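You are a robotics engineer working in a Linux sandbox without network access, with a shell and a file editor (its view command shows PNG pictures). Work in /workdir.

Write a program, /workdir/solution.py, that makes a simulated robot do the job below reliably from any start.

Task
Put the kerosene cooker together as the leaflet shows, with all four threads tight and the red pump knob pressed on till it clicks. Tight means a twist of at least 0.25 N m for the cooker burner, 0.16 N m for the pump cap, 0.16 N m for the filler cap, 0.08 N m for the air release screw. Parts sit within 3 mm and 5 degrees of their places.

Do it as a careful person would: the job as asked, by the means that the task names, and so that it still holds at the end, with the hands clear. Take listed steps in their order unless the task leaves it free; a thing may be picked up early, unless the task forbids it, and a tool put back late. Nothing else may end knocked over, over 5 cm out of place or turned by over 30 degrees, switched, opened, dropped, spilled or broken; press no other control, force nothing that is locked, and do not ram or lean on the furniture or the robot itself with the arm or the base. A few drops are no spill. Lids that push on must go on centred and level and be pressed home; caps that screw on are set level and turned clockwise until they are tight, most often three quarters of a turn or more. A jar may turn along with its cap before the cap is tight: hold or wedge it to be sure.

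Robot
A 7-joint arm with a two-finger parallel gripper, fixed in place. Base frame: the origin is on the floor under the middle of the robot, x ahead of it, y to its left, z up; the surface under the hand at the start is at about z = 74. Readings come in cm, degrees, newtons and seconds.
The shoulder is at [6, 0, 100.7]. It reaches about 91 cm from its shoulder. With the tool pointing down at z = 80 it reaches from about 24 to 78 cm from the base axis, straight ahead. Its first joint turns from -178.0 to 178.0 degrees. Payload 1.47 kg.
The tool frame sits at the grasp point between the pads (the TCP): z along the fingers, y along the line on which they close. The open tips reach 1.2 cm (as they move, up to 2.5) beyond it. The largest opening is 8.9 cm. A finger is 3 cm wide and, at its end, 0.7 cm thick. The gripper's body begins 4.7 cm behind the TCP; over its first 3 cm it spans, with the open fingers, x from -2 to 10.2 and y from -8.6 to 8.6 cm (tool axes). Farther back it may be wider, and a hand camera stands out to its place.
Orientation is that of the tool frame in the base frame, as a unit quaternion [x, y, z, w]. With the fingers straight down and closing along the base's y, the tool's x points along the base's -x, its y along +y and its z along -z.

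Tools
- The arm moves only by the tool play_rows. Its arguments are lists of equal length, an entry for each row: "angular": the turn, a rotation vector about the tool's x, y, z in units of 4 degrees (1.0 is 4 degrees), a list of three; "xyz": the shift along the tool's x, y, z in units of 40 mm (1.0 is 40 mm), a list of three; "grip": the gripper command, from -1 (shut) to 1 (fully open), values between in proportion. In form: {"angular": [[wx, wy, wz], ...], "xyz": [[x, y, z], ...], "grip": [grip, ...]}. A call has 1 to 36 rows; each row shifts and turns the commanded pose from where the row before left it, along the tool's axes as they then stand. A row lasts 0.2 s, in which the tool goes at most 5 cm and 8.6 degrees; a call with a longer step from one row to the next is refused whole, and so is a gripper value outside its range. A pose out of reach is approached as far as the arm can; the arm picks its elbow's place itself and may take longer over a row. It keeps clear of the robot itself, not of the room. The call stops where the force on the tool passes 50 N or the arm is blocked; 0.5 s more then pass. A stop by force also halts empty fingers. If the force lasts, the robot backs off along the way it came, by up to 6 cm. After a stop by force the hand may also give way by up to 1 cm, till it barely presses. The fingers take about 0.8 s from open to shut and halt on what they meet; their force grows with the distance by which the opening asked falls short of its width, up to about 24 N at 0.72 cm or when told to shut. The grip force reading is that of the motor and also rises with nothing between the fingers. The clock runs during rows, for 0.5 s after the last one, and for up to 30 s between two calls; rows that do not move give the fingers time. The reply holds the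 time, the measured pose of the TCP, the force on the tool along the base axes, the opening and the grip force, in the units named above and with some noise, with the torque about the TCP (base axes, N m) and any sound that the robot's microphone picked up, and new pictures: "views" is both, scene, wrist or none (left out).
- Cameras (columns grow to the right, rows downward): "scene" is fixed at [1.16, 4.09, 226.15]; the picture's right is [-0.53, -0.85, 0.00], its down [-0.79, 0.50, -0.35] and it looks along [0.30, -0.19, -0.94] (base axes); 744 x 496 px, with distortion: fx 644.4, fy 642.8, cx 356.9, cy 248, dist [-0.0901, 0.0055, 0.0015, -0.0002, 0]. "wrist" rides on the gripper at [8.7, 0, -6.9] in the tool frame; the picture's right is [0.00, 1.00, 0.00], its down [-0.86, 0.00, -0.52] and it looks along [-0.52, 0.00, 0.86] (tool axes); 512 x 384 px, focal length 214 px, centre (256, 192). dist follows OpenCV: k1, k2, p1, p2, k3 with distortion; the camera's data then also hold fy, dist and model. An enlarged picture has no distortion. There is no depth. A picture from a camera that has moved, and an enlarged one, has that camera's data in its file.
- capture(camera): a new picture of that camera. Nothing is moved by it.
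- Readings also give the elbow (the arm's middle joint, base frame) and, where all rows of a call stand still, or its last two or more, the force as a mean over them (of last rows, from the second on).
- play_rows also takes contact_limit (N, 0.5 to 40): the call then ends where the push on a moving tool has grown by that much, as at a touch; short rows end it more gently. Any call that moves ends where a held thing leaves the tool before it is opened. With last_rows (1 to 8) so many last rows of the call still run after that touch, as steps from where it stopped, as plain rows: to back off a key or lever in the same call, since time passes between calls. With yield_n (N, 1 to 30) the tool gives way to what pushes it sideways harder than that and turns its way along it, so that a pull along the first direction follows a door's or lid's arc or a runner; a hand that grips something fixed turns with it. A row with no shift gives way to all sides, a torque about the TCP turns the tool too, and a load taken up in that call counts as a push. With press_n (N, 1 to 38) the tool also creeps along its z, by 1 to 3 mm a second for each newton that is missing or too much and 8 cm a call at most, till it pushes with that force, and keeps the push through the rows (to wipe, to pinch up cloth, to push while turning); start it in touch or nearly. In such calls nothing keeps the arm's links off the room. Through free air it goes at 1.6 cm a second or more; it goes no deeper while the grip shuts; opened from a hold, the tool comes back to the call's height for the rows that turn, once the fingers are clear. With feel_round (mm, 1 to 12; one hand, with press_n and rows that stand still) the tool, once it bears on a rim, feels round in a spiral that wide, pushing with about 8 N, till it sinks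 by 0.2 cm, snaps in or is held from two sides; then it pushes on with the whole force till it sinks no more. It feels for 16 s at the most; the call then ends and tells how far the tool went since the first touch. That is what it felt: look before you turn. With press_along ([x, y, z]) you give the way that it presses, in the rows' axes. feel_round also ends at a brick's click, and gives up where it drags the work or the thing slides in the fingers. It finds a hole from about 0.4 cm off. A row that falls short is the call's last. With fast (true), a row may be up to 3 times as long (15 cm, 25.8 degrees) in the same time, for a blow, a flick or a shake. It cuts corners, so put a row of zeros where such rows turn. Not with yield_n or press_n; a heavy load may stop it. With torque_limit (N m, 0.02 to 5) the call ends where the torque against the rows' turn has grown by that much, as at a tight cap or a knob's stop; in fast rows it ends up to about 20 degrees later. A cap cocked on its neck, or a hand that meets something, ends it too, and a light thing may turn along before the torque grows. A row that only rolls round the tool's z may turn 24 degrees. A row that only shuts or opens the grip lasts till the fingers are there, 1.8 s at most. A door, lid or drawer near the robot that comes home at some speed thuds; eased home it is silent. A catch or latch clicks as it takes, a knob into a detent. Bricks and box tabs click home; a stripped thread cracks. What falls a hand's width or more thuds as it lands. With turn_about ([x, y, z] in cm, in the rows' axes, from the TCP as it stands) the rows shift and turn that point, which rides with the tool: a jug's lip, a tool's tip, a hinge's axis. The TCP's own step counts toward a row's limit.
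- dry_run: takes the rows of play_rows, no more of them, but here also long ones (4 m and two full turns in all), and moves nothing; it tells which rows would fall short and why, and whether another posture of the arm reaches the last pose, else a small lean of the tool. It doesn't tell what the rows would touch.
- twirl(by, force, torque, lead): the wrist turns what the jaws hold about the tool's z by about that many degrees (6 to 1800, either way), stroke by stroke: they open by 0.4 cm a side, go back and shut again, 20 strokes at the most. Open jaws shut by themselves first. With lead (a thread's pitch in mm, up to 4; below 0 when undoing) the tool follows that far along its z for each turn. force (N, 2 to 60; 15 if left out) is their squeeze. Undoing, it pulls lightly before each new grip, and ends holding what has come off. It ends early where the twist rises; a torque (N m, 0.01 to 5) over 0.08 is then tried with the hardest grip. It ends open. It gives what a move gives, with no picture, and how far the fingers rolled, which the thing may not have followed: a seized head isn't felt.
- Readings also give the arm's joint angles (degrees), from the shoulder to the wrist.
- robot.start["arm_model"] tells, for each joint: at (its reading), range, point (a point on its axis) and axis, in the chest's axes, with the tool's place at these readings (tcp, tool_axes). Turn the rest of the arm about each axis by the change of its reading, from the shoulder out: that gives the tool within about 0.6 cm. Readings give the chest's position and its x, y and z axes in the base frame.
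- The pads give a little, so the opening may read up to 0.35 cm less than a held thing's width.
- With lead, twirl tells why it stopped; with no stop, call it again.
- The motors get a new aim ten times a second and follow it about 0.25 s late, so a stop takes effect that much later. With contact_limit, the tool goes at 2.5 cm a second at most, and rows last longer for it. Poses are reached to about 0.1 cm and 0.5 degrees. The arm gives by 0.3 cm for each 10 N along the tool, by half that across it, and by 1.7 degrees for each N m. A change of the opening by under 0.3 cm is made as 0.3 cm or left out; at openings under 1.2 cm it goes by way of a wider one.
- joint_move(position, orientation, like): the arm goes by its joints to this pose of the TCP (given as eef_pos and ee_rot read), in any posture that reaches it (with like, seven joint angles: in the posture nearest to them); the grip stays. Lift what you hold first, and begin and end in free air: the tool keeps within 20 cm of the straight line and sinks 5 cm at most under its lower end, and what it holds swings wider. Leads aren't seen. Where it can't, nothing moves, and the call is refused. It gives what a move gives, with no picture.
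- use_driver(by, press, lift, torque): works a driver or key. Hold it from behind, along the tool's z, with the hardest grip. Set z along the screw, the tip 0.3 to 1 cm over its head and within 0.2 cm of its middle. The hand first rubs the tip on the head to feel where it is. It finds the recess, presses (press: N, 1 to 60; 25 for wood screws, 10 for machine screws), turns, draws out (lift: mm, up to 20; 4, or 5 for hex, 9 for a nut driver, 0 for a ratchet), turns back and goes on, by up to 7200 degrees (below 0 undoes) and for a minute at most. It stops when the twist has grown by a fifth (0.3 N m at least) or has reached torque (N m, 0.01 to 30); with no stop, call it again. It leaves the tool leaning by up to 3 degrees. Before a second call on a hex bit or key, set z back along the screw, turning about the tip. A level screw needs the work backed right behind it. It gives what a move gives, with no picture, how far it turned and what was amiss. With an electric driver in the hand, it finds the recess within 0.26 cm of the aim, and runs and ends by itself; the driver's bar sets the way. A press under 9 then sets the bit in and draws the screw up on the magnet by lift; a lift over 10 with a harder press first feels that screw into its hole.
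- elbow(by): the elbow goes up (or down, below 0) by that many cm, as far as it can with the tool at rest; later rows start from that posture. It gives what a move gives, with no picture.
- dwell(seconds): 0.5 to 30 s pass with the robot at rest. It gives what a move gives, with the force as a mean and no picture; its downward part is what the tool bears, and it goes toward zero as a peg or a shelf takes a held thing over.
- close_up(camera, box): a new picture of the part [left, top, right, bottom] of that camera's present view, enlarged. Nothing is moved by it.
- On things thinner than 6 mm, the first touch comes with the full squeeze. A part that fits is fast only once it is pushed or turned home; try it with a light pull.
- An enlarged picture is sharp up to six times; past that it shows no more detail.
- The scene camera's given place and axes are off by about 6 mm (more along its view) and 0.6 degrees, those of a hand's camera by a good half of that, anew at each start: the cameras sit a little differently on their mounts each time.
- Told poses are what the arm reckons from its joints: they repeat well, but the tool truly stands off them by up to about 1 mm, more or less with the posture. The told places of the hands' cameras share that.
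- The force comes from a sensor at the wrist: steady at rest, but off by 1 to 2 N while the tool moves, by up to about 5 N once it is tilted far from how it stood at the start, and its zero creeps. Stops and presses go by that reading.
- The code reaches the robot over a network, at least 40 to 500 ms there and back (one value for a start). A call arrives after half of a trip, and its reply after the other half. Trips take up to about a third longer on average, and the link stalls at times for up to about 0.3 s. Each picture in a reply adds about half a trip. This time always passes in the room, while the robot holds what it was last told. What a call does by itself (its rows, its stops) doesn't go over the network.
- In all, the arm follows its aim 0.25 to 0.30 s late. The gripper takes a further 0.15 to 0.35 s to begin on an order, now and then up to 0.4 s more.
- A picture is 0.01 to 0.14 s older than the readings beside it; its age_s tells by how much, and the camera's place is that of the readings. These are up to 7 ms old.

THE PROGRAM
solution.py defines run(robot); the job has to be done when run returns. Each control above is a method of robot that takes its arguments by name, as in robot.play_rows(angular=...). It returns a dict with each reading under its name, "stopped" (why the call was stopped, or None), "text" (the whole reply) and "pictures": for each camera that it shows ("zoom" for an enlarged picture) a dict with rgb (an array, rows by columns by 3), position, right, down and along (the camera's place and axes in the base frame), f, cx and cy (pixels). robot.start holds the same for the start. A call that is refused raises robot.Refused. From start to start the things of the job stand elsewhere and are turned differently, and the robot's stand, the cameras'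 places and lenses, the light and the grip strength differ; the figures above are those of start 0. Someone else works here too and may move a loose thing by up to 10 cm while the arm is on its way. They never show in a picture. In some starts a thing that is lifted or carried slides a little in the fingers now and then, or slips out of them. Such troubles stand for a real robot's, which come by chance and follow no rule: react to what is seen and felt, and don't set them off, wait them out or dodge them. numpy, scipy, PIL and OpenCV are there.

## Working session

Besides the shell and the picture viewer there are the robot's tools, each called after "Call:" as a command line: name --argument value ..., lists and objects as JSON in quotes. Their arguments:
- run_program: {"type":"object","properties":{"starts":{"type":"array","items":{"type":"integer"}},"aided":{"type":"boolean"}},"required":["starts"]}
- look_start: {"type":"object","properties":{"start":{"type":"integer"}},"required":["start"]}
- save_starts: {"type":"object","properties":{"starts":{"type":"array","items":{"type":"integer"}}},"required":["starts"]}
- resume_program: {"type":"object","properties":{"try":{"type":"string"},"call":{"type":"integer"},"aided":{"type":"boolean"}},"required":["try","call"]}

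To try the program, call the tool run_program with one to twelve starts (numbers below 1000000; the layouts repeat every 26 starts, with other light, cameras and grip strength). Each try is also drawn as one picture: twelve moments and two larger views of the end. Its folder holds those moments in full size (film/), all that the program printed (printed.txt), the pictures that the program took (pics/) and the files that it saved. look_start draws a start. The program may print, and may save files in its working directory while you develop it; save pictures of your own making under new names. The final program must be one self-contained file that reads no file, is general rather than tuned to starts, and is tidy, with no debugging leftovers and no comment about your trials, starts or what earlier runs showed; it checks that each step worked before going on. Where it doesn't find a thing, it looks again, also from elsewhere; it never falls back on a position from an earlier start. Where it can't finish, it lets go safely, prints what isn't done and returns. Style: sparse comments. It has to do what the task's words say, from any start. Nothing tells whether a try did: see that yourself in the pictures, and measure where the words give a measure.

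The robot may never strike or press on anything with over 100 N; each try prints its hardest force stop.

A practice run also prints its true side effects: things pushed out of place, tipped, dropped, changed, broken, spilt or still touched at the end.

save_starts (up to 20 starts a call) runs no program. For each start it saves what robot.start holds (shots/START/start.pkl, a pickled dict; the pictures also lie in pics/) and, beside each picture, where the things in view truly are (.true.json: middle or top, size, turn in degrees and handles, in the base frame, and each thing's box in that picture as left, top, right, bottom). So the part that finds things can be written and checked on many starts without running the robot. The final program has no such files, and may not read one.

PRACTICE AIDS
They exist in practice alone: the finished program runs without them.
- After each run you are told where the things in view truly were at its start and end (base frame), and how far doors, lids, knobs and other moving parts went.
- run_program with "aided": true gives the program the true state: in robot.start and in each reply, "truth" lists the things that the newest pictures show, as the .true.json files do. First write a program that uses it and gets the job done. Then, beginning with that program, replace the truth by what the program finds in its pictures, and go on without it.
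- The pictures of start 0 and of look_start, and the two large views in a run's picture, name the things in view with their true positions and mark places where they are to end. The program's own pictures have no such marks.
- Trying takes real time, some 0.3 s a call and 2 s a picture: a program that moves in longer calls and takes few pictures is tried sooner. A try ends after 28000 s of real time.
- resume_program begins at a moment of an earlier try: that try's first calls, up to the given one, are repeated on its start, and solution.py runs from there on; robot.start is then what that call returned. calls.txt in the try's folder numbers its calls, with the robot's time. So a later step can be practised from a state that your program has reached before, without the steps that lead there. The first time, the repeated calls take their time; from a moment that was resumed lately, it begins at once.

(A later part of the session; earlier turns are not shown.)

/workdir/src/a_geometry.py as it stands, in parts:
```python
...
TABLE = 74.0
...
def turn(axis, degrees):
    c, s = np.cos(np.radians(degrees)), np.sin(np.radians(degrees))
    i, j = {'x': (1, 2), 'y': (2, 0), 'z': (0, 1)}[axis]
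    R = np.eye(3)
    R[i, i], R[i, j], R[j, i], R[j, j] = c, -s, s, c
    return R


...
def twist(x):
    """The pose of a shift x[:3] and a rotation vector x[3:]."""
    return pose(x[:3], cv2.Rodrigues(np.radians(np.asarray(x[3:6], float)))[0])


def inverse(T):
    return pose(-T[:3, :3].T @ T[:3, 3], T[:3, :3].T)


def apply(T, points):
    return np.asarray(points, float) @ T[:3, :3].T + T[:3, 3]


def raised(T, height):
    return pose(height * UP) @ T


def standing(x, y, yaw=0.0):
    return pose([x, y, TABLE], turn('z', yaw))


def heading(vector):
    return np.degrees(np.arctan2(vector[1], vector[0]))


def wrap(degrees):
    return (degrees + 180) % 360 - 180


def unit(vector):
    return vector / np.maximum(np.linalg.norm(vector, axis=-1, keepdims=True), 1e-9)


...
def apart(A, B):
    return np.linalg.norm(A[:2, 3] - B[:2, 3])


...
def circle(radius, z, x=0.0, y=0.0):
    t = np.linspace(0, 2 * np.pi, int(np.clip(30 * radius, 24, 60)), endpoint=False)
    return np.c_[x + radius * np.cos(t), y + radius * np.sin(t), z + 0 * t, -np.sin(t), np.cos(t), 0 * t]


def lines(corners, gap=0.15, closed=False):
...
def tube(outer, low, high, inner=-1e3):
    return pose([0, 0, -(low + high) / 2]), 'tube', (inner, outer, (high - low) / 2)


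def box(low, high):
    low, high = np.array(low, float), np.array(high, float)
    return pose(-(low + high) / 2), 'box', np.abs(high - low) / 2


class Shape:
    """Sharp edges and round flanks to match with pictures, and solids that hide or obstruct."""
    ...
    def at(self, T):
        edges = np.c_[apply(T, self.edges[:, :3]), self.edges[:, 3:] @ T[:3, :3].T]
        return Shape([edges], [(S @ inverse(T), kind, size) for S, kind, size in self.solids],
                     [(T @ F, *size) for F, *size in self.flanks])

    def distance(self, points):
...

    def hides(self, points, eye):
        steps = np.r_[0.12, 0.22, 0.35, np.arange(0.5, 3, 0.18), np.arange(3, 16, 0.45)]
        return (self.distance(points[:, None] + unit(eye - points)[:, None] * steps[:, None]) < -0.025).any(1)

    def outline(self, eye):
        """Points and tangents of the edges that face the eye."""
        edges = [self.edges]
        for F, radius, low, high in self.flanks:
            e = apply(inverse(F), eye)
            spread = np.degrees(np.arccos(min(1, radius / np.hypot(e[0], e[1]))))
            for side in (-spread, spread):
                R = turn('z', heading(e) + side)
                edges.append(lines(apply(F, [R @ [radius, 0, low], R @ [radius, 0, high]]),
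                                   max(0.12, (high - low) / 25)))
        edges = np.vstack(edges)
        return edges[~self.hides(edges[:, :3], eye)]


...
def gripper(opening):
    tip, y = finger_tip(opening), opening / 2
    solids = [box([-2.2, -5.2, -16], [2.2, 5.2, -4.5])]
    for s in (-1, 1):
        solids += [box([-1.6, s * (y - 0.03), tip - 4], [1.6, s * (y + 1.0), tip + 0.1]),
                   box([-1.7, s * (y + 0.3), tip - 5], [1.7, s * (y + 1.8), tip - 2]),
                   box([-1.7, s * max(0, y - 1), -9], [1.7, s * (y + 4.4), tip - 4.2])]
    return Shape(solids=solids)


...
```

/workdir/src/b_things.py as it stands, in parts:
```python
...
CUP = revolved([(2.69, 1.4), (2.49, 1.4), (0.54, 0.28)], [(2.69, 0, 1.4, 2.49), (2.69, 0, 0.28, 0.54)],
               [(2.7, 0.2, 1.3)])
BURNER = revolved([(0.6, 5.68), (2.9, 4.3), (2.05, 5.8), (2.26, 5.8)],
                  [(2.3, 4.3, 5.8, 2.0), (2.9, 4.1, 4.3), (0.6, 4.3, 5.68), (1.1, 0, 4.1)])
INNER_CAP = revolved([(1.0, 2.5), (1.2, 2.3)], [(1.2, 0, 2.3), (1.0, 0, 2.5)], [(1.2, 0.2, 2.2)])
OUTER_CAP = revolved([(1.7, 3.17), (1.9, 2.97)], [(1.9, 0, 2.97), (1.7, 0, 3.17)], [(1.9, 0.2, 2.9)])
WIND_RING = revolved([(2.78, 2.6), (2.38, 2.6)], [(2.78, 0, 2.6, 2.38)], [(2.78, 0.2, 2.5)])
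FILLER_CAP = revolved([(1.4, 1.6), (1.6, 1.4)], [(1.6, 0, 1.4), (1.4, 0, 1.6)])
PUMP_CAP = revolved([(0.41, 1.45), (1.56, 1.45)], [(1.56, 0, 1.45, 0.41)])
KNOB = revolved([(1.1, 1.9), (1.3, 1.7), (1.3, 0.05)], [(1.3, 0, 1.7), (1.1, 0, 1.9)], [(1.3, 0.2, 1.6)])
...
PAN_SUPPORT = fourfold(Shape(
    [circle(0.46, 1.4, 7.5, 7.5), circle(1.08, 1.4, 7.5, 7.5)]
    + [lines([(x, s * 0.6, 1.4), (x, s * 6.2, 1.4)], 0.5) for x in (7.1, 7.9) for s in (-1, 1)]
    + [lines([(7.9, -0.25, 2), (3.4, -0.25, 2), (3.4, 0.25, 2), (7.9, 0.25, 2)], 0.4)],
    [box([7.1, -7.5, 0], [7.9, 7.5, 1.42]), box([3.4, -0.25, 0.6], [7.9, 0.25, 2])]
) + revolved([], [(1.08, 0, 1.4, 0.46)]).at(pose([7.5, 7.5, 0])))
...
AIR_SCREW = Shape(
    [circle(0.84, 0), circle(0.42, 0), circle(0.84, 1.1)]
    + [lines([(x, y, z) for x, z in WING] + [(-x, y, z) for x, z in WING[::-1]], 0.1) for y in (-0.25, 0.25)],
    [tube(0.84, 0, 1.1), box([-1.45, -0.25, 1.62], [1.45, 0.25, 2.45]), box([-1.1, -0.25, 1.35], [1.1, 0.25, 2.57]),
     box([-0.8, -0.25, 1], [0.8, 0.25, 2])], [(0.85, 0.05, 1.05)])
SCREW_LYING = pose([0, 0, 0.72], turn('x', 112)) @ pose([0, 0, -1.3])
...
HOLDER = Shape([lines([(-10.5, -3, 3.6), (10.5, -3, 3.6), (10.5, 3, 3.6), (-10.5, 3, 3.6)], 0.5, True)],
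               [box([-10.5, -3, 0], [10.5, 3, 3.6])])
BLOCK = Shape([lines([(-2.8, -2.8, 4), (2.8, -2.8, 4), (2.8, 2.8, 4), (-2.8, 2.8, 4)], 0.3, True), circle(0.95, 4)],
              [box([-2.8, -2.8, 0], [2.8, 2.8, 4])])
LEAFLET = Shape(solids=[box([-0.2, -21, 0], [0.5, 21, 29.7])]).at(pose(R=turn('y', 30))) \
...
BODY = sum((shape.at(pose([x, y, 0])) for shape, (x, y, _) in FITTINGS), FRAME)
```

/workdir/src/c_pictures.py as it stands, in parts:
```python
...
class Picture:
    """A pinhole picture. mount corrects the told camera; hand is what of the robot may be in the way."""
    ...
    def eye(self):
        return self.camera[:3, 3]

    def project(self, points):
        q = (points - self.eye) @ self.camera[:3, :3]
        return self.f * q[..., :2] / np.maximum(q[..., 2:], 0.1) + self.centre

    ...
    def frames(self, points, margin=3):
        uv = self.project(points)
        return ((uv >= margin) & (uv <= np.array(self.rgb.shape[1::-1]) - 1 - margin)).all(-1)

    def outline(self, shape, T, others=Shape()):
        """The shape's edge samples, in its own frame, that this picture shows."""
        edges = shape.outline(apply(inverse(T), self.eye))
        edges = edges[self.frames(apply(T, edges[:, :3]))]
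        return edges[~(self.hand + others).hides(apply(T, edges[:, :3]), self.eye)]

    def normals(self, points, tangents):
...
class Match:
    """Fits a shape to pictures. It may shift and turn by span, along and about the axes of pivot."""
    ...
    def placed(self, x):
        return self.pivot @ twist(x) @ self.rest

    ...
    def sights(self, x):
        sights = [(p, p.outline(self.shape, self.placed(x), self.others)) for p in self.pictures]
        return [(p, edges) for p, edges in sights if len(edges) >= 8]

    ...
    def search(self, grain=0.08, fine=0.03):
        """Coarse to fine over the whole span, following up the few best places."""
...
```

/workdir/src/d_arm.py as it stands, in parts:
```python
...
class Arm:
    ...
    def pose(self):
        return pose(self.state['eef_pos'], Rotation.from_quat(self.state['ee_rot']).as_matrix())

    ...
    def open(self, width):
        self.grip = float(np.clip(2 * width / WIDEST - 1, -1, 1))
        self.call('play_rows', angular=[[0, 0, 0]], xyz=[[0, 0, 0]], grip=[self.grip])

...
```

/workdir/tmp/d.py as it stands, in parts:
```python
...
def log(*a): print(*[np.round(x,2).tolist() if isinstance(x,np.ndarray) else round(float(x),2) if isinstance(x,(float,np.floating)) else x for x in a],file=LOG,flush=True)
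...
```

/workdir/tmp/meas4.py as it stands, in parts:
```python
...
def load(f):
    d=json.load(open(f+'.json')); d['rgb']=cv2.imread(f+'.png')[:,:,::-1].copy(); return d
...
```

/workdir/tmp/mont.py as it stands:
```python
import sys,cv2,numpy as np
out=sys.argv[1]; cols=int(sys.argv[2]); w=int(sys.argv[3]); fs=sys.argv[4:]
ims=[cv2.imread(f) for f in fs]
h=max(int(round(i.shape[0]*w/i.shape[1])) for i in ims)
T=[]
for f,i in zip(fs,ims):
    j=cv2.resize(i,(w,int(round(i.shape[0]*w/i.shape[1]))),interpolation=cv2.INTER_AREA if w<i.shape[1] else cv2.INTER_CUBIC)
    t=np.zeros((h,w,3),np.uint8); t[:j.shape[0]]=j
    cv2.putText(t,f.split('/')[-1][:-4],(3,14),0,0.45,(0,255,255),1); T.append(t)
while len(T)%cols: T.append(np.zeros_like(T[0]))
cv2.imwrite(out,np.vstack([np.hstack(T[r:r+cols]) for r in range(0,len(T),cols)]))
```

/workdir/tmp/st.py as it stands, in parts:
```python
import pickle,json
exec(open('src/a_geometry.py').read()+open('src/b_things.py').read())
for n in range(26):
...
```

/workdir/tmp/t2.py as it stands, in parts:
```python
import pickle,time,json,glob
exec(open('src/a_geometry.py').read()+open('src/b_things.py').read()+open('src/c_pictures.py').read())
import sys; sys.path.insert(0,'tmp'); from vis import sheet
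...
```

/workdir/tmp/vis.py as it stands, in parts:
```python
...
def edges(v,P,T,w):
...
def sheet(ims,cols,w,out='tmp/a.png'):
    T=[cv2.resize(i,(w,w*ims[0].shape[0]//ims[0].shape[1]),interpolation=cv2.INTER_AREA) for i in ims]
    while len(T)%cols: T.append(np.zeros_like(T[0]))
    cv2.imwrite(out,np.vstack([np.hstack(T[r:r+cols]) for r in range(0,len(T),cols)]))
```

```bash
cd /workdir && git init -q 2>/dev/null; mv src/d_arm.py src/e_arm.py; mv src/e_job.py src/f_job.py
python3 - <<'E'
s=open('src/a_geometry.py').read()
old=s[s.index("    def hides(self, points, eye):"):s.index("    def outline(self, eye):")]
new='''    def hides(self, points, eye, near_eye=False):
        """Whether it stands in the line of sight, close to the points or close to the eye."""
        steps = np.r_[0.12, 0.22, 0.35, np.arange(0.5, 3, 0.18), np.arange(3, 16, 0.45)][None]
        if near_eye:
            steps = np.maximum(steps, np.linalg.norm(eye - points, axis=1)[:, None] - 20 + steps)
        return (self.distance(points[:, None] + unit(eye - points)[:, None] * steps[..., None]) < -0.025).any(1)

'''
s=s.replace(old,new)
s=s.replace("box([-1.7, s * max(0, y - 1), -9], [1.7, s * (y + 4.4), tip - 4.2])]","box([-1.7, s * min(y, max(1.2, y - 1)), -9], [1.7, s * (y + 4.4), tip - 4.2])]")
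open('src/a_geometry.py','w').write(s)
s=open('src/c_pictures.py').read()
s=s.replace("""        return edges[~(self.hand + others).hides(apply(T, edges[:, :3]), self.eye)]
""","""        points = apply(T, edges[:, :3])
        return edges[~(self.hand.hides(points, self.eye, True) | others.hides(points, self.eye))]
""")
open('src/c_pictures.py','w').write(s)
E
cat > src/d_survey.py <<'E'


# ---------------------------------------------------------------- finding things on the table

CELL = 0.4
CELLS = np.dstack(np.meshgrid(np.arange(-50, 115, CELL), np.arange(-110, 110, CELL), indexing='ij'))


def tints(picture):
    r, g, b = np.moveaxis(np.log(cv2.GaussianBlur(picture.rgb.astype(np.float32), (0, 0), 1.3) + 3), 2, 0)
    return np.dstack([r - g, g - b, (r + g) / 2])


class Survey:
    """Overview pictures, sorted by colour and laid flat on the table."""

    def __init__(self):
        self.views, self.table = [], None

    def add(self, picture):
        tint = tints(picture)
        if self.table is None:
            pixels = tint[::4, ::4].reshape(-1, 3)
            self.table = np.median(pixels[pixels[:, 2] > np.percentile(pixels[:, 2], 75)], 0)
        red, yellow, light = np.moveaxis(tint - self.table, 2, 0)
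        masks = {'bare': (np.abs(red) < 0.08) & (np.abs(yellow) < 0.08) & (light > -0.7),
                 'green': red < -0.35, 'red': (red > 0.65) & (yellow < 0.3), 'brass': (yellow > 0.3) & (red > -0.2),
                 'wood': (red > 0.13) & (red < 0.65) & (np.abs(yellow - 0.15) < 0.25),
                 'paper': (np.abs(red) < 0.2) & (yellow < -0.08) & (light > -0.45)}
        masks['steel'] = ~masks['bare'] & (np.abs(red) < 0.3) & (yellow < 0.15) & ((yellow < -0.06) | (light < -0.6))
        height, width = light.shape
        u, v = np.meshgrid(np.arange(8, width, 16), np.arange(8, height, 16))
        rays = unit(np.dstack([u - picture.centre[0], v - picture.centre[1], picture.f + 0 * u]))
        hidden = picture.hand.hides(apply(picture.camera, 20 * rays.reshape(-1, 3)), picture.eye).reshape(u.shape)
        clear = cv2.resize((~hidden).astype(np.uint8), (width, height), interpolation=cv2.INTER_NEAREST) > 0
        masks['any'] = clear
        self.views.append((picture, {colour: np.uint8(255) * (mask & clear) for colour, mask in masks.items()}))

    def share(self, colour, height, points=CELLS):
        """For points at that height, the share of the views in which they have the colour."""
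        points = np.dstack([points, np.full(points.shape[:2], TABLE + height)])
        count, seen = np.zeros((2, *points.shape[:2]), np.float32)
        for picture, masks in self.views:
            uv = picture.project(points).astype(np.float32)
            count += cv2.remap(masks[colour], uv, None, cv2.INTER_LINEAR)
            seen += cv2.remap(masks['any'], uv, None, cv2.INTER_LINEAR)
        return count / np.maximum(seen, 255)

    def candidates(self, looks, free, count):
        """The likeliest poses of a patch of that colour and outline with bare table round it."""
        inside, around = self.share(looks.colour, looks.height), self.share('bare', looks.height)
        span = np.arange(-int(looks.size / CELL) - 6, int(looks.size / CELL) + 7) * CELL
        offsets = np.dstack([*np.meshgrid(span, span, indexing='ij'), np.zeros((len(span),) * 2)])
        found = []
        for yaw in np.arange(0, looks.symmetry, looks.step):
            gap = looks.patch.distance(offsets @ turn('z', yaw))
            core, band = np.float32(gap < 0.05), np.float32((gap > 0.7) & (gap < 2))
            fill = cv2.filter2D(inside, -1, core / core.sum())
            fit = fill * (1 + cv2.filter2D(around - inside, -1, band / band.sum())) * free
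            peaks = np.argwhere((fit == cv2.dilate(fit, np.ones((9, 9)))) & (fit > 0.15))
            found += [(fit[i, j], standing(*CELLS[i, j], yaw)) for i, j in peaks]
        best = []
        for _, T in sorted(found, key=lambda f: -f[0]):
            if len(best) < count and all(apart(T, B) > 2.5 or T[:3, 0] @ B[:3, 0] < 0.9 for B in best):
                best.append(T)
        return best

    def find(self, looks, others, count=4):
        """The best match of the thing among what is not yet explained by others."""
        coarse = np.dstack([CELLS[::2, ::2], np.full(CELLS[::2, ::2].shape[:2], TABLE + 0.9)])
        free = cv2.resize(np.float32(others.distance(coarse) > 0.6), CELLS.shape[1::-1])
        pictures, matches = [picture for picture, _ in self.views], []
        for T in self.candidates(looks, free, count):
            near = sorted([p for p in pictures if p.frames(T[:3, 3])], key=lambda p: apart(p.camera, T))[:3]
            match = Match(near, looks.shape, T @ looks.offset, looks.span, T, others)
            matches.append(match.search(0.14, 0.08))
        return max(matches, key=lambda m: m.score, default=None)


class Looks:
    """How a thing shows from above: a patch of colour at some height, about the point centre."""

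    def __init__(self, shape, colour, height, patch, size, symmetry=1, centre=(0, 0), rest=np.eye(4), spin=0):
        self.shape, self.colour, self.height, self.patch, self.size = shape, colour, height, patch, size
        self.symmetry, self.step = symmetry, min(15, 60 / size)
        self.offset = pose([-centre[0], -centre[1], 0]) @ rest
        self.span = [1 + size / 10, 1 + size / 10, 0, 0, 0, 1.5 * self.step if symmetry > 1 else spin]


def slab(x, y):
    return Shape(solids=[box([-x, -y, -1], [x, y, 1])]), np.hypot(x, y)


def disc(radius):
    return Shape(solids=[tube(radius, -1, 1)]), radius


LOOKS = {
    'body': Looks(BODY, 'green', 6, *slab(5.2, 9.9), 360, (17.2, 0)),
    'leaflet': Looks(LEAFLET, 'paper', 0, *slab(3, 21.5), 360, (3, 0)),
    'holder': Looks(HOLDER, 'wood', 3.3, *slab(10.5, 3), 180),
    'block': Looks(BLOCK, 'wood', 3.7, *slab(2.8, 2.8), 90),
    'pan support': Looks(PAN_SUPPORT, 'steel', 1, PAN_SUPPORT.at(pose([0, 0, -1])), 12, 90),
    'burner': Looks(BURNER, 'brass', 4.5, *disc(2.8)),
    'spirit cup': Looks(CUP, 'brass', 1, *disc(2.7)),
    'wind ring': Looks(WIND_RING, 'steel', 1.8, *disc(2.8)),
    'outer cap': Looks(OUTER_CAP, 'steel', 2.5, *disc(1.9)),
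    'knob': Looks(KNOB, 'red', 1.5, *disc(1.3)),
    'filler cap': Looks(FILLER_CAP, 'steel', 1.2, *disc(1.6)),
    'pump cap': Looks(PUMP_CAP, 'brass', 1.2, *disc(1.6)),
    'inner cap': Looks(INNER_CAP, 'steel', 2, *disc(1.2)),
    'air screw': Looks(AIR_SCREW, 'brass', 0.8, *disc(1.2), rest=SCREW_LYING, spin=180),
}
E
python3 - <<'E'
s=open('src/b_things.py').read()
s=s.replace("""LEAFLET = Shape(solids=[box([-0.2, -21, 0], [0.5, 21, 29.7])]).at(pose(R=turn('y', 30))) \\
""","""LEAFLET = Shape([lines([(0, -21, 20), (0, -21, 0.3), (0, 21, 0.3), (0, 21, 20)], 0.8)],
                [box([0, -21, 0], [0.5, 21, 29.7])]).at(pose(R=turn('y', 30))) \\
""")
s=s.replace("[box([-10.5, -3, 0], [10.5, 3, 3.6])])","[box([-10.5, -3, 0], [10.5, 3, 3.6])])")
open('src/b_things.py','w').write(s)
E
cat > tmp/off.py <<'E'
import pickle,time,glob,sys,os
os.chdir('/workdir')
exec(''.join(open(f).read() for f in sorted(glob.glob('src/[a-z]_*.py'))))
sys.path.insert(0,'tmp'); from vis import sheet
TRUE = {'spirit cup':'spirit cup','cooker burner':'burner','inner burner cap':'inner cap','outer burner cap':'outer cap','wind ring':'wind ring','pan support':'pan support','air release screw':'air screw','filler cap':'filler cap','pump plunger':'plunger','pump cap':'pump cap','pump knob':'knob','kerosene cooker body':'body'}
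def true_where(truth):
    w={}; n=0
    for t in truth:
        T=standing(*t['centre'][:2],t['yaw']); name=TRUE.get(t['name'])
        if t['name']=='cooker leg': n+=1; w[f'leg {n}']=raised(T,.6)
        elif t['name']=='leaflet': w['leaflet']=T@pose(R=turn('z',90))@pose([-7.4,0,0])
        elif name=='body': w[name]=T@pose([-6.78,.14,0])
        elif name=='plunger': w[name]=raised(T,.6); w['block']=T
        elif name=='air screw': w[name]=T@SCREW_LYING
        elif name: w[name]=T
    if n==4:
        L=[w[f'leg {i}'] for i in (1,2,3,4)]; w['holder']=pose(np.r_[np.mean([l[:2,3] for l in L],0),TABLE],L[0][:3,:3])
    return w
def mkpic(rgb,f,centre,told,hand,camera=None):
    p=Picture(dict(rgb=rgb,f=f,cx=centre[0]+.5,cy=centre[1]+.5,position=told[:3,3],right=told[:3,0],down=told[:3,1],along=told[:3,2]),hand=hand)
    if camera is not None: p.camera=camera
    return p
def draw(im,p,shape,T,others=Shape(),c=(255,255,0)):
    for u in p.project(apply(T,p.outline(shape,T,others)[:,:3])): cv2.circle(im,tuple(np.round(u).astype(int)),1,c,-1)
    return im
E
cat > tmp/t3.py <<'E'
exec(open('/workdir/tmp/off.py').read())
for r in sys.argv[1:]:
    o,truth,b0=pickle.load(open(r+'/survey.pkl','rb')); W=true_where(truth); t0=time.time()
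    S=Survey()
    for x in sorted(o,key=lambda x:abs(x['bearing']-b0)): S.add(mkpic(cv2.imdecode(x['png'],1),x['f'],x['centre'],x['told'],gripper(8.89).at(x['tool'])))
    where={}; out=[]
    for name,L in LOOKS.items():
        t=time.time(); m=S.find(L,sum((LOOKS[n].shape.at(T) for n,T in where.items()),Shape()))
        if m is None: out.append(f'{name}: NONE'); continue
        where[name]=m.pose
        e=apart(m.pose,W[name]) if name in W else -1
        ye=wrap(heading(m.pose[:3,0])-heading(W[name][:3,0])) if name in W else 0
        sym=L.symmetry if L.symmetry>1 else 360 if L.span[5] else 0
        out.append(f"{name} {m.score:.2f} {e:.1f}"+(f" {(ye+sym/2)%sym-sym/2:.0f}d" if sym else '')+(' !!!' if e>1 else ''))
    print(r[-7:],np.round(S.table,2),f'{time.time()-t0:.0f}s','; '.join(out))
    ims=[]
    for p,mk in S.views:
        im=p.rgb[:,:,::-1].copy()
        for n,T in where.items(): draw(im,p,LOOKS[n].shape,T)
        ims.append(im[:900])
    sheet(ims[:4],2,900)
E
python3 tmp/t3.py runs/010_start27 runs/010_start33 runs/011_*
```

```text
start27 [0.08 0.23 5.07] 36s body 0.42 0.8 1d; leaflet 0.55 -1.0 0d; holder 0.51 0.7 -1d; block 0.50 0.5 1d; pan support 0.45 0.7 1d; burner 0.57 0.5; spirit cup 0.57 0.5; wind ring 0.60 0.6; outer cap 0.65 0.8; knob 0.60 0.6; filler cap 0.56 0.9; pump cap 0.68 50.9 !!!; inner cap 0.46 0.4; air screw 0.31 0.7 -3d
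start33 [0.12 0.26 5.16] 32s body 0.57 0.1 -0d; leaflet 0.71 -1.0 0d; holder 0.60 0.3 -0d; block 0.58 0.2 -1d; pan support 0.59 0.4 0d; burner 0.64 0.2; spirit cup 0.77 0.4; wind ring 0.61 0.1; outer cap 0.59 0.1; knob 0.69 0.3; filler cap 0.56 0.4; pump cap 0.65 0.3; inner cap 0.53 0.3; air screw 0.53 0.2 2d
start26 [0.04 0.2  5.12] 35s body 0.47 0.6 0d; leaflet 0.81 -1.0 0d; holder 0.56 0.8 1d; block 0.43 0.7 1d; pan support 0.53 0.8 1d; burner 0.58 0.6; spirit cup 0.57 0.6; wind ring 0.75 0.8; outer cap 0.58 0.9; knob 0.63 0.8; filler cap 0.41 39.5 !!!; pump cap 0.60 0.7; inner cap 0.26 20.1 !!!; air screw 0.46 0.9 2d
start32 [0.1  0.21 5.23] 39s body 0.59 0.4 0d; leaflet 0.66 -1.0 0d; holder 0.49 0.4 -0d; block 0.57 0.5 -1d; pan support 0.43 0.5 0d; burner 0.60 0.3; spirit cup 0.64 0.5; wind ring 0.59 0.5; outer cap 0.52 0.3; knob 0.60 0.5; filler cap 0.44 0.5; pump cap 0.62 0.5; inner cap 0.48 0.4; air screw 0.48 0.6 -1d
start39 [0.05 0.09 5.  ] 31s body 0.41 0.7 -0d; leaflet: NONE; holder 0.45 0.9 -0d; block 0.43 0.8 1d; pan support 0.35 0.7 -1d; burner 0.53 0.7; spirit cup 0.52 1.0 !!!; wind ring 0.21 92.9 !!!; outer cap 0.32 152.8 !!!; knob 0.47 1.0 !!!; filler cap 0.19 52.6 !!!; pump cap 0.48 0.7; inner cap 0.39 115.1 !!!; air screw 0.46 65.2 -180d !!!
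start45 [0.06 0.2  5.12] 39s body 0.55 0.4 -0d; leaflet 0.81 -1.0 0d; holder 0.63 0.5 0d; block 0.52 0.4 -0d; pan support 0.49 0.5 -0d; burner 0.66 0.6; spirit cup 0.66 0.5; wind ring 0.55 0.5; outer cap 0.54 0.5; knob 0.74 0.5; filler cap 0.50 67.0 !!!; pump cap 0.51 0.4; inner cap 0.31 66.2 !!!; air screw 0.45 0.5 -1d
start47 [0.13 0.27 5.15] 36s body 0.52 0.4 0d; leaflet 0.78 -1.0 0d; holder 0.50 0.2 0d; block 0.57 0.3 0d; pan support 0.44 0.2 0d; burner 0.56 0.3; spirit cup 0.66 0.3; wind ring 0.55 0.3; outer cap 0.52 0.3; knob 0.57 0.2; filler cap 0.49 0.2; pump cap 0.70 0.3; inner cap 0.51 0.2; air screw 0.54 0.2 0d
start50 [0.13 0.24 5.18] 34s body 0.35 0.4 1d; leaflet 0.81 -1.0 0d; holder 0.48 0.3 0d; block 0.49 0.4 0d; pan support 0.37 0.0 -0d; burner 0.56 0.8; spirit cup 0.58 0.6; wind ring 0.55 0.5; outer cap 0.57 64.4 !!!; knob 0.58 0.8; filler cap 0.45 89.6 !!!; pump cap 0.52 0.7; inner cap 0.20 76.9 !!!; air screw 0.39 0.3 -0d
```

```bash
cd /workdir && python3 - <<'E'
s=open('src/d_survey.py').read()
s=s.replace("""            self.table = np.median(pixels[pixels[:, 2] > np.percentile(pixels[:, 2], 75)], 0)
""","""            warmth = pixels[:, 0] + pixels[:, 1]
            level = np.percentile(warmth, 91)
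            for _ in range(5):
                self.table = np.median(pixels[np.abs(warmth - level) < 0.07], 0)
                level = self.table[0] + self.table[1]
""")
old=s[s.index("    def find(self, looks, others, count=4):"):s.index("class Looks:")]
new='''    def matches(self, looks, where, count=4):
        """Fits of the thing at its likeliest places, away from the things already placed."""
        taken = sum((LOOKS[name].patch.at(T @ inverse(LOOKS[name].offset)) for name, T in where.items()), Shape())
        others = sum((LOOKS[name].shape.at(T) for name, T in where.items()), Shape())
        coarse = np.dstack([CELLS[::2, ::2], np.full(CELLS[::2, ::2].shape[:2], TABLE + 0.5)])
        free = cv2.resize(np.float32((taken + others).distance(coarse) > 0.6), CELLS.shape[1::-1])
        pictures, matches = [picture for picture, _ in self.views], []
        for T in self.candidates(looks, free, count):
            near = sorted([p for p in pictures if p.frames(T[:3, 3])], key=lambda p: apart(p.camera, T))[:3]
            matches.append(Match(near, looks.shape, T @ looks.offset, looks.span, T, others).search(0.14, 0.04))
        return matches

    def find(self, names, where):
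        """Places for the named things, the best fits first and no two at one place."""
        found = {}
        matches = [(m, name) for name in names for m in self.matches(LOOKS[name], where, 2 + 2 * len(names))]
        for match, name in sorted(matches, key=lambda m: -m[0].score):
            if match.score > 0.25 and name not in found and all(apart(match.pose, m.pose) > 2.3 for m in found.values()):
                found[name] = match
        return found


'''
s=s.replace(old,new)
open('src/d_survey.py','w').write(s)
E
cat > tmp/t3.py <<'E'
exec(open('/workdir/tmp/off.py').read())
GROUPS=[['body'],['leaflet'],['holder'],['block'],['pan support'],['knob'],['burner','spirit cup','pump cap','air screw'],['wind ring','outer cap','filler cap','inner cap']]
for r in sys.argv[1:]:
    o,truth,b0=pickle.load(open(r+'/survey.pkl','rb')); W=true_where(truth); t0=time.time()
    S=Survey()
    for x in sorted(o,key=lambda x:abs(x['bearing']-b0)): S.add(mkpic(cv2.imdecode(x['png'],1),x['f'],x['centre'],x['told'],gripper(8.89).at(x['tool'])))
    P=[p for p,_ in S.views]
    if not os.path.exists(r+'/mount.npy'):
        pairs=[]
        for n in('burner','spirit cup','wind ring','outer cap','knob','pump cap','block'):
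            for p in P:
                if p.frames(W[n][:3,3],30):
                    m=Match([p],LOOKS[n].shape,W[n],[1.3,1.3,0,0,0,0]).search(.12,.04); z=[0,0,LOOKS[n].shape.edges[:,2].max()]
                    if m.score>.45: pairs.append((p,apply(W[n],z),p.project(apply(m.pose,z))))
        def f(v):
            for p in P: p.camera=p.told@twist(v)
            return np.r_[np.concatenate([(p.project(X)-uv)/13 for p,X,uv in pairs]),.1*v]
        np.save(r+'/mount.npy',least_squares(f,np.zeros(6),loss='soft_l1',f_scale=.1).x)
    h=np.load(r+'/mount.npy'); t0=time.time()
    for p in P: p.camera=p.told@twist(h)
    where={}; out=[]
    for g in GROUPS:
      F=S.find(g,where)
      for name in g:
        m=F.get(name); L=LOOKS[name]
        if m is None: out.append(f'{name}: NONE !!!'); continue
        where[name]=m.pose
        e=apart(m.pose,W[name]) if name in W else -1
        ye=wrap(heading(m.pose[:3,0])-heading(W[name][:3,0])) if name in W else 0
        sym=L.symmetry if L.symmetry>1 else 360 if L.span[5] else 0
        out.append(f"{name} {m.score:.2f} {e:.1f}"+(f" {(ye+sym/2)%sym-sym/2:.0f}d" if sym else '')+(' !!!' if e>1 else ''))
    print(r[-7:],np.round(S.table,2),np.round(h,1),f'{time.time()-t0:.0f}s','; '.join(out),flush=True)
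    ims=[]
    for p,mk in S.views:
        im=p.rgb[:,:,::-1].copy()
        for n,T in where.items(): draw(im,p,LOOKS[n].shape,T)
        ims.append(im[:900])
    sheet(ims[:4],2,900,r+'/survey.png')
E
export OMP_NUM_THREADS=1; python3 tmp/t3.py runs/010_start27 runs/010_start33 runs/011_start26 runs/011_start32 > tmp/o1 & python3 tmp/t3.py runs/011_start39 runs/011_start4* runs/011_start50; wait; cat tmp/o1
```

```text
start39 [0.13 0.24 4.83] [-0.2 -0.2  0.3 -0.  -0.6 -0. ] 71s body 0.65 0.1 -0d; leaflet 0.84 -1.0 0d; holder 0.68 0.0 -1d; block 0.70 0.1 0d; pan support 0.65 0.1 -0d; knob 0.73 0.1; burner 0.69 0.0; spirit cup 0.70 0.0; pump cap 0.81 0.0; air screw 0.58 0.0 1d; wind ring 0.77 0.1; outer cap 0.67 0.0; filler cap 0.52 0.0; inner cap 0.64 0.0
start45 [0.06 0.24 5.01] [-0.3  0.2  0.1 -0.2 -0.1 -0.2] 66s body 0.66 0.1 0d; leaflet 0.85 -1.0 0d; holder 0.71 0.1 0d; block 0.67 0.1 -0d; pan support 0.66 0.0 0d; knob 0.77 0.0; burner 0.72 0.0; spirit cup 0.69 0.0; pump cap 0.75 0.0; air screw 0.57 0.1 -0d; wind ring 0.74 0.0; outer cap 0.71 0.0; filler cap 0.47 0.0; inner cap 0.57 0.1
start47 [0.13 0.28 5.07] [-0.2 -0.3 -0.1 -0.   0.1  0.1] 64s body 0.62 0.2 0d; leaflet 0.84 -1.0 0d; holder 0.65 0.0 0d; block 0.67 0.0 1d; pan support 0.65 0.0 -0d; knob 0.74 0.0; burner 0.67 0.0; spirit cup 0.73 0.1; pump cap 0.78 0.0; air screw 0.57 0.1 -1d; wind ring 0.68 0.0; outer cap 0.68 52.9 !!!; filler cap 0.52 0.0; inner cap 0.64 0.1
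start50 [0.13 0.25 5.12] [ 0.3 -0.   0.9  0.1  0.1 -0.2] 58s body 0.61 0.2 0d; leaflet 0.84 -1.0 0d; holder 0.68 0.0 0d; block 0.67 0.0 -0d; pan support 0.61 0.1 0d; knob 0.73 0.1; burner 0.68 0.1; spirit cup 0.63 0.0; pump cap 0.80 0.0; air screw 0.54 0.1 1d; wind ring 0.69 0.0; outer cap 0.60 0.0; filler cap 0.57 0.1; inner cap 0.67 75.6 !!!
start27 [0.09 0.23 5.03] [-0.4 -0.2 -0.4  0.2 -0.   0.1] 63s body 0.59 0.2 0d; leaflet 0.25 -1.0 0d; holder 0.68 0.1 -0d; block 0.35 1.8 -2d !!!; pan support 0.66 0.0 0d; knob 0.71 0.0; burner 0.68 0.0; spirit cup 0.67 0.0; pump cap 0.44 66.6 !!!; air screw 0.54 0.1 -0d; wind ring 0.76 0.1; outer cap 0.67 0.1; filler cap 0.59 0.1; inner cap 0.59 0.1
start33 [0.12 0.28 5.04] [-0.1  0.  -0.1  0.1  0.  -0.4] 57s body 0.66 0.1 -0d; leaflet 0.76 -1.0 0d; holder 0.70 0.0 0d; block 0.66 0.0 -0d; pan support 0.66 0.0 0d; knob 0.77 0.1; burner 0.72 0.0; spirit cup 0.78 0.1; pump cap 0.72 0.1; air screw 0.61 0.0 1d; wind ring 0.73 0.1; outer cap 0.68 0.1; filler cap 0.58 0.0; inner cap 0.60 0.1
start26 [0.04 0.21 5.08] [ 0.3 -0.1  0.2 -0.7 -0.1  0.4] 65s body 0.62 0.1 -0d; leaflet 0.85 -1.0 0d; holder 0.66 0.1 0d; block 0.69 0.0 0d; pan support 0.65 0.1 0d; knob 0.75 0.0; burner 0.64 0.0; spirit cup 0.73 0.0; pump cap 0.78 0.0; air screw 0.59 0.0 1d; wind ring 0.76 0.0; outer cap 0.67 0.0; filler cap 0.56 0.1; inner cap 0.62 0.0
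start32 [0.11 0.24 5.1 ] [ 0.3  0.1  0.1 -0.1 -0.7  0.1] 65s body 0.67 0.2 0d; leaflet 0.80 -1.0 0d; holder 0.67 0.1 -0d; block 0.66 0.1 -0d; pan support 0.65 0.1 0d; knob 0.74 0.0; burner 0.71 0.1; spirit cup 0.69 0.1; pump cap 0.76 0.0; air screw 0.57 0.1 0d; wind ring 0.75 0.1; outer cap 0.62 0.1; filler cap 0.48 0.1; inner cap 0.60 0.1
```

```bash
cd /workdir && python3 tmp/mont.py tmp/a.png 3 660 runs/010_start27/survey.png runs/011_start47/survey.png runs/011_start50/survey.png; cat > tmp/t4.py <<'E'
exec(open('/workdir/tmp/off.py').read())
ims=[]
for r,names in (('runs/010_start27',['leaflet','block','pump cap']),('runs/011_start47',['outer cap']),('runs/011_start50',['inner cap'])):
    o,truth,b0=pickle.load(open(r+'/survey.pkl','rb')); W=true_where(truth); S=Survey()
    for x in sorted(o,key=lambda x:abs(x['bearing']-b0)): S.add(mkpic(cv2.imdecode(x['png'],1),x['f'],x['centre'],x['told'],gripper(8.89).at(x['tool'])))
    for p,_ in S.views: p.camera=p.told@twist(np.load(r+'/mount.npy'))
    for n in names:
        where={k:v for k,v in W.items() if k in('body','holder')}
        for m in S.matches(LOOKS[n],where,6): print(r[-7:],n,round(float(m.score),2),np.round(m.pose[:2,3],1),round(heading(m.pose[:3,0])),len(m.pictures),[len(e) for _,e in m.sights(m.x)],np.round(W[n][:2,3],1) if n in W else '')
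    for p,mk in S.views[:4]:
        im=np.zeros_like(p.rgb)
        for k,c in dict(bare=(60,90,110),paper=(255,255,255),steel=(160,90,90),green=(0,200,0),wood=(0,90,200),red=(0,0,255),brass=(0,255,255)).items(): im[mk[k]>0]=c
        ims.append(im[:900])
sheet(ims,4,480,'tmp/b.png')
E
python3 tmp/t4.py
```

```text
start27 leaflet 0.21 [ 37.1 -48.2] -176 2 [29] 
start27 leaflet 0.25 [ 32.2 -48.3] -4 2 [26, 15] 
start27 leaflet 0.0 [96.6 -7.9] 172 1 [] 
start27 leaflet 0.14 [ 38. -36.] 177 2 [43, 24] 
start27 leaflet 0.59 [ 86.3 -10.9] -3 1 [14] 
start27 leaflet 0.17 [ 35.7 -36.6] 0 2 [46, 24] 
start27 block 0.67 [ 48.4 -29.3] 79 3 [100, 100, 18] [ 48.4 -29.2]
start27 block 0.67 [ 48.4 -29.3] -12 3 [100, 100, 18] [ 48.4 -29.2]
start27 block 0.24 [ 48.4 -29.3] 6 3 [100, 100, 20] [ 48.4 -29.2]
start27 block 0.15 [64.2 16.9] 6 3 [100, 100, 94] [ 48.4 -29.2]
start27 block 0.14 [65.5 16.9] 68 3 [100, 100, 80] [ 48.4 -29.2]
start27 block 0.18 [64.2 17.2] 97 3 [100, 100, 96] [ 48.4 -29.2]
start27 pump cap 0.78 [ 49.6 -46.9] 0 2 [70, 48] [ 49.6 -46.9]
start27 pump cap 0.3 [ 46.5 -19.3] 0 3 [70, 70, 54] [ 49.6 -46.9]
start27 pump cap 0.23 [48.1 -4.5] 0 3 [70, 70, 32] [ 49.6 -46.9]
start27 pump cap 0.28 [46.4  3.3] 0 3 [70, 70] [ 49.6 -46.9]
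start27 pump cap 0.11 [68.8  0.6] 0 3 [54, 53] [ 49.6 -46.9]
start27 pump cap 0.13 [ 49.1 -28.8] 0 3 [70, 70, 35] [ 49.6 -46.9]
start47 outer cap 0.66 [40.5 55. ] 0 2 [152, 103] [40.5 55. ]
start47 outer cap 0.35 [51.4 36. ] 0 2 [152, 152] [40.5 55. ]
start47 outer cap 0.42 [ 66.  -26.6] 0 2 [152, 152] [40.5 55. ]
start47 outer cap 0.21 [ 70.4 -21.2] 0 2 [152, 152] [40.5 55. ]
start47 outer cap 0.17 [ 57.2 -22.2] 0 3 [152, 152, 62] [40.5 55. ]
start47 outer cap 0.12 [56.1 -7.7] 0 3 [152, 152, 152] [40.5 55. ]
start50 inner cap 0.39 [86.7  3.9] 0 1 [98] [19. 77.]
start50 inner cap 0.29 [66.5  1.9] 0 2 [98, 98] [19. 77.]
start50 inner cap 0.63 [19.  76.9] 0 2 [98, 98] [19. 77.]
start50 inner cap 0.33 [72.1  6.6] 0 2 [98, 98] [19. 77.]
start50 inner cap 0.23 [89.1 18.9] 0 2 [98, 98] [19. 77.]
start50 inner cap 0.2 [37.9 59.3] 0 3 [98, 98, 98] [19. 77.]
```

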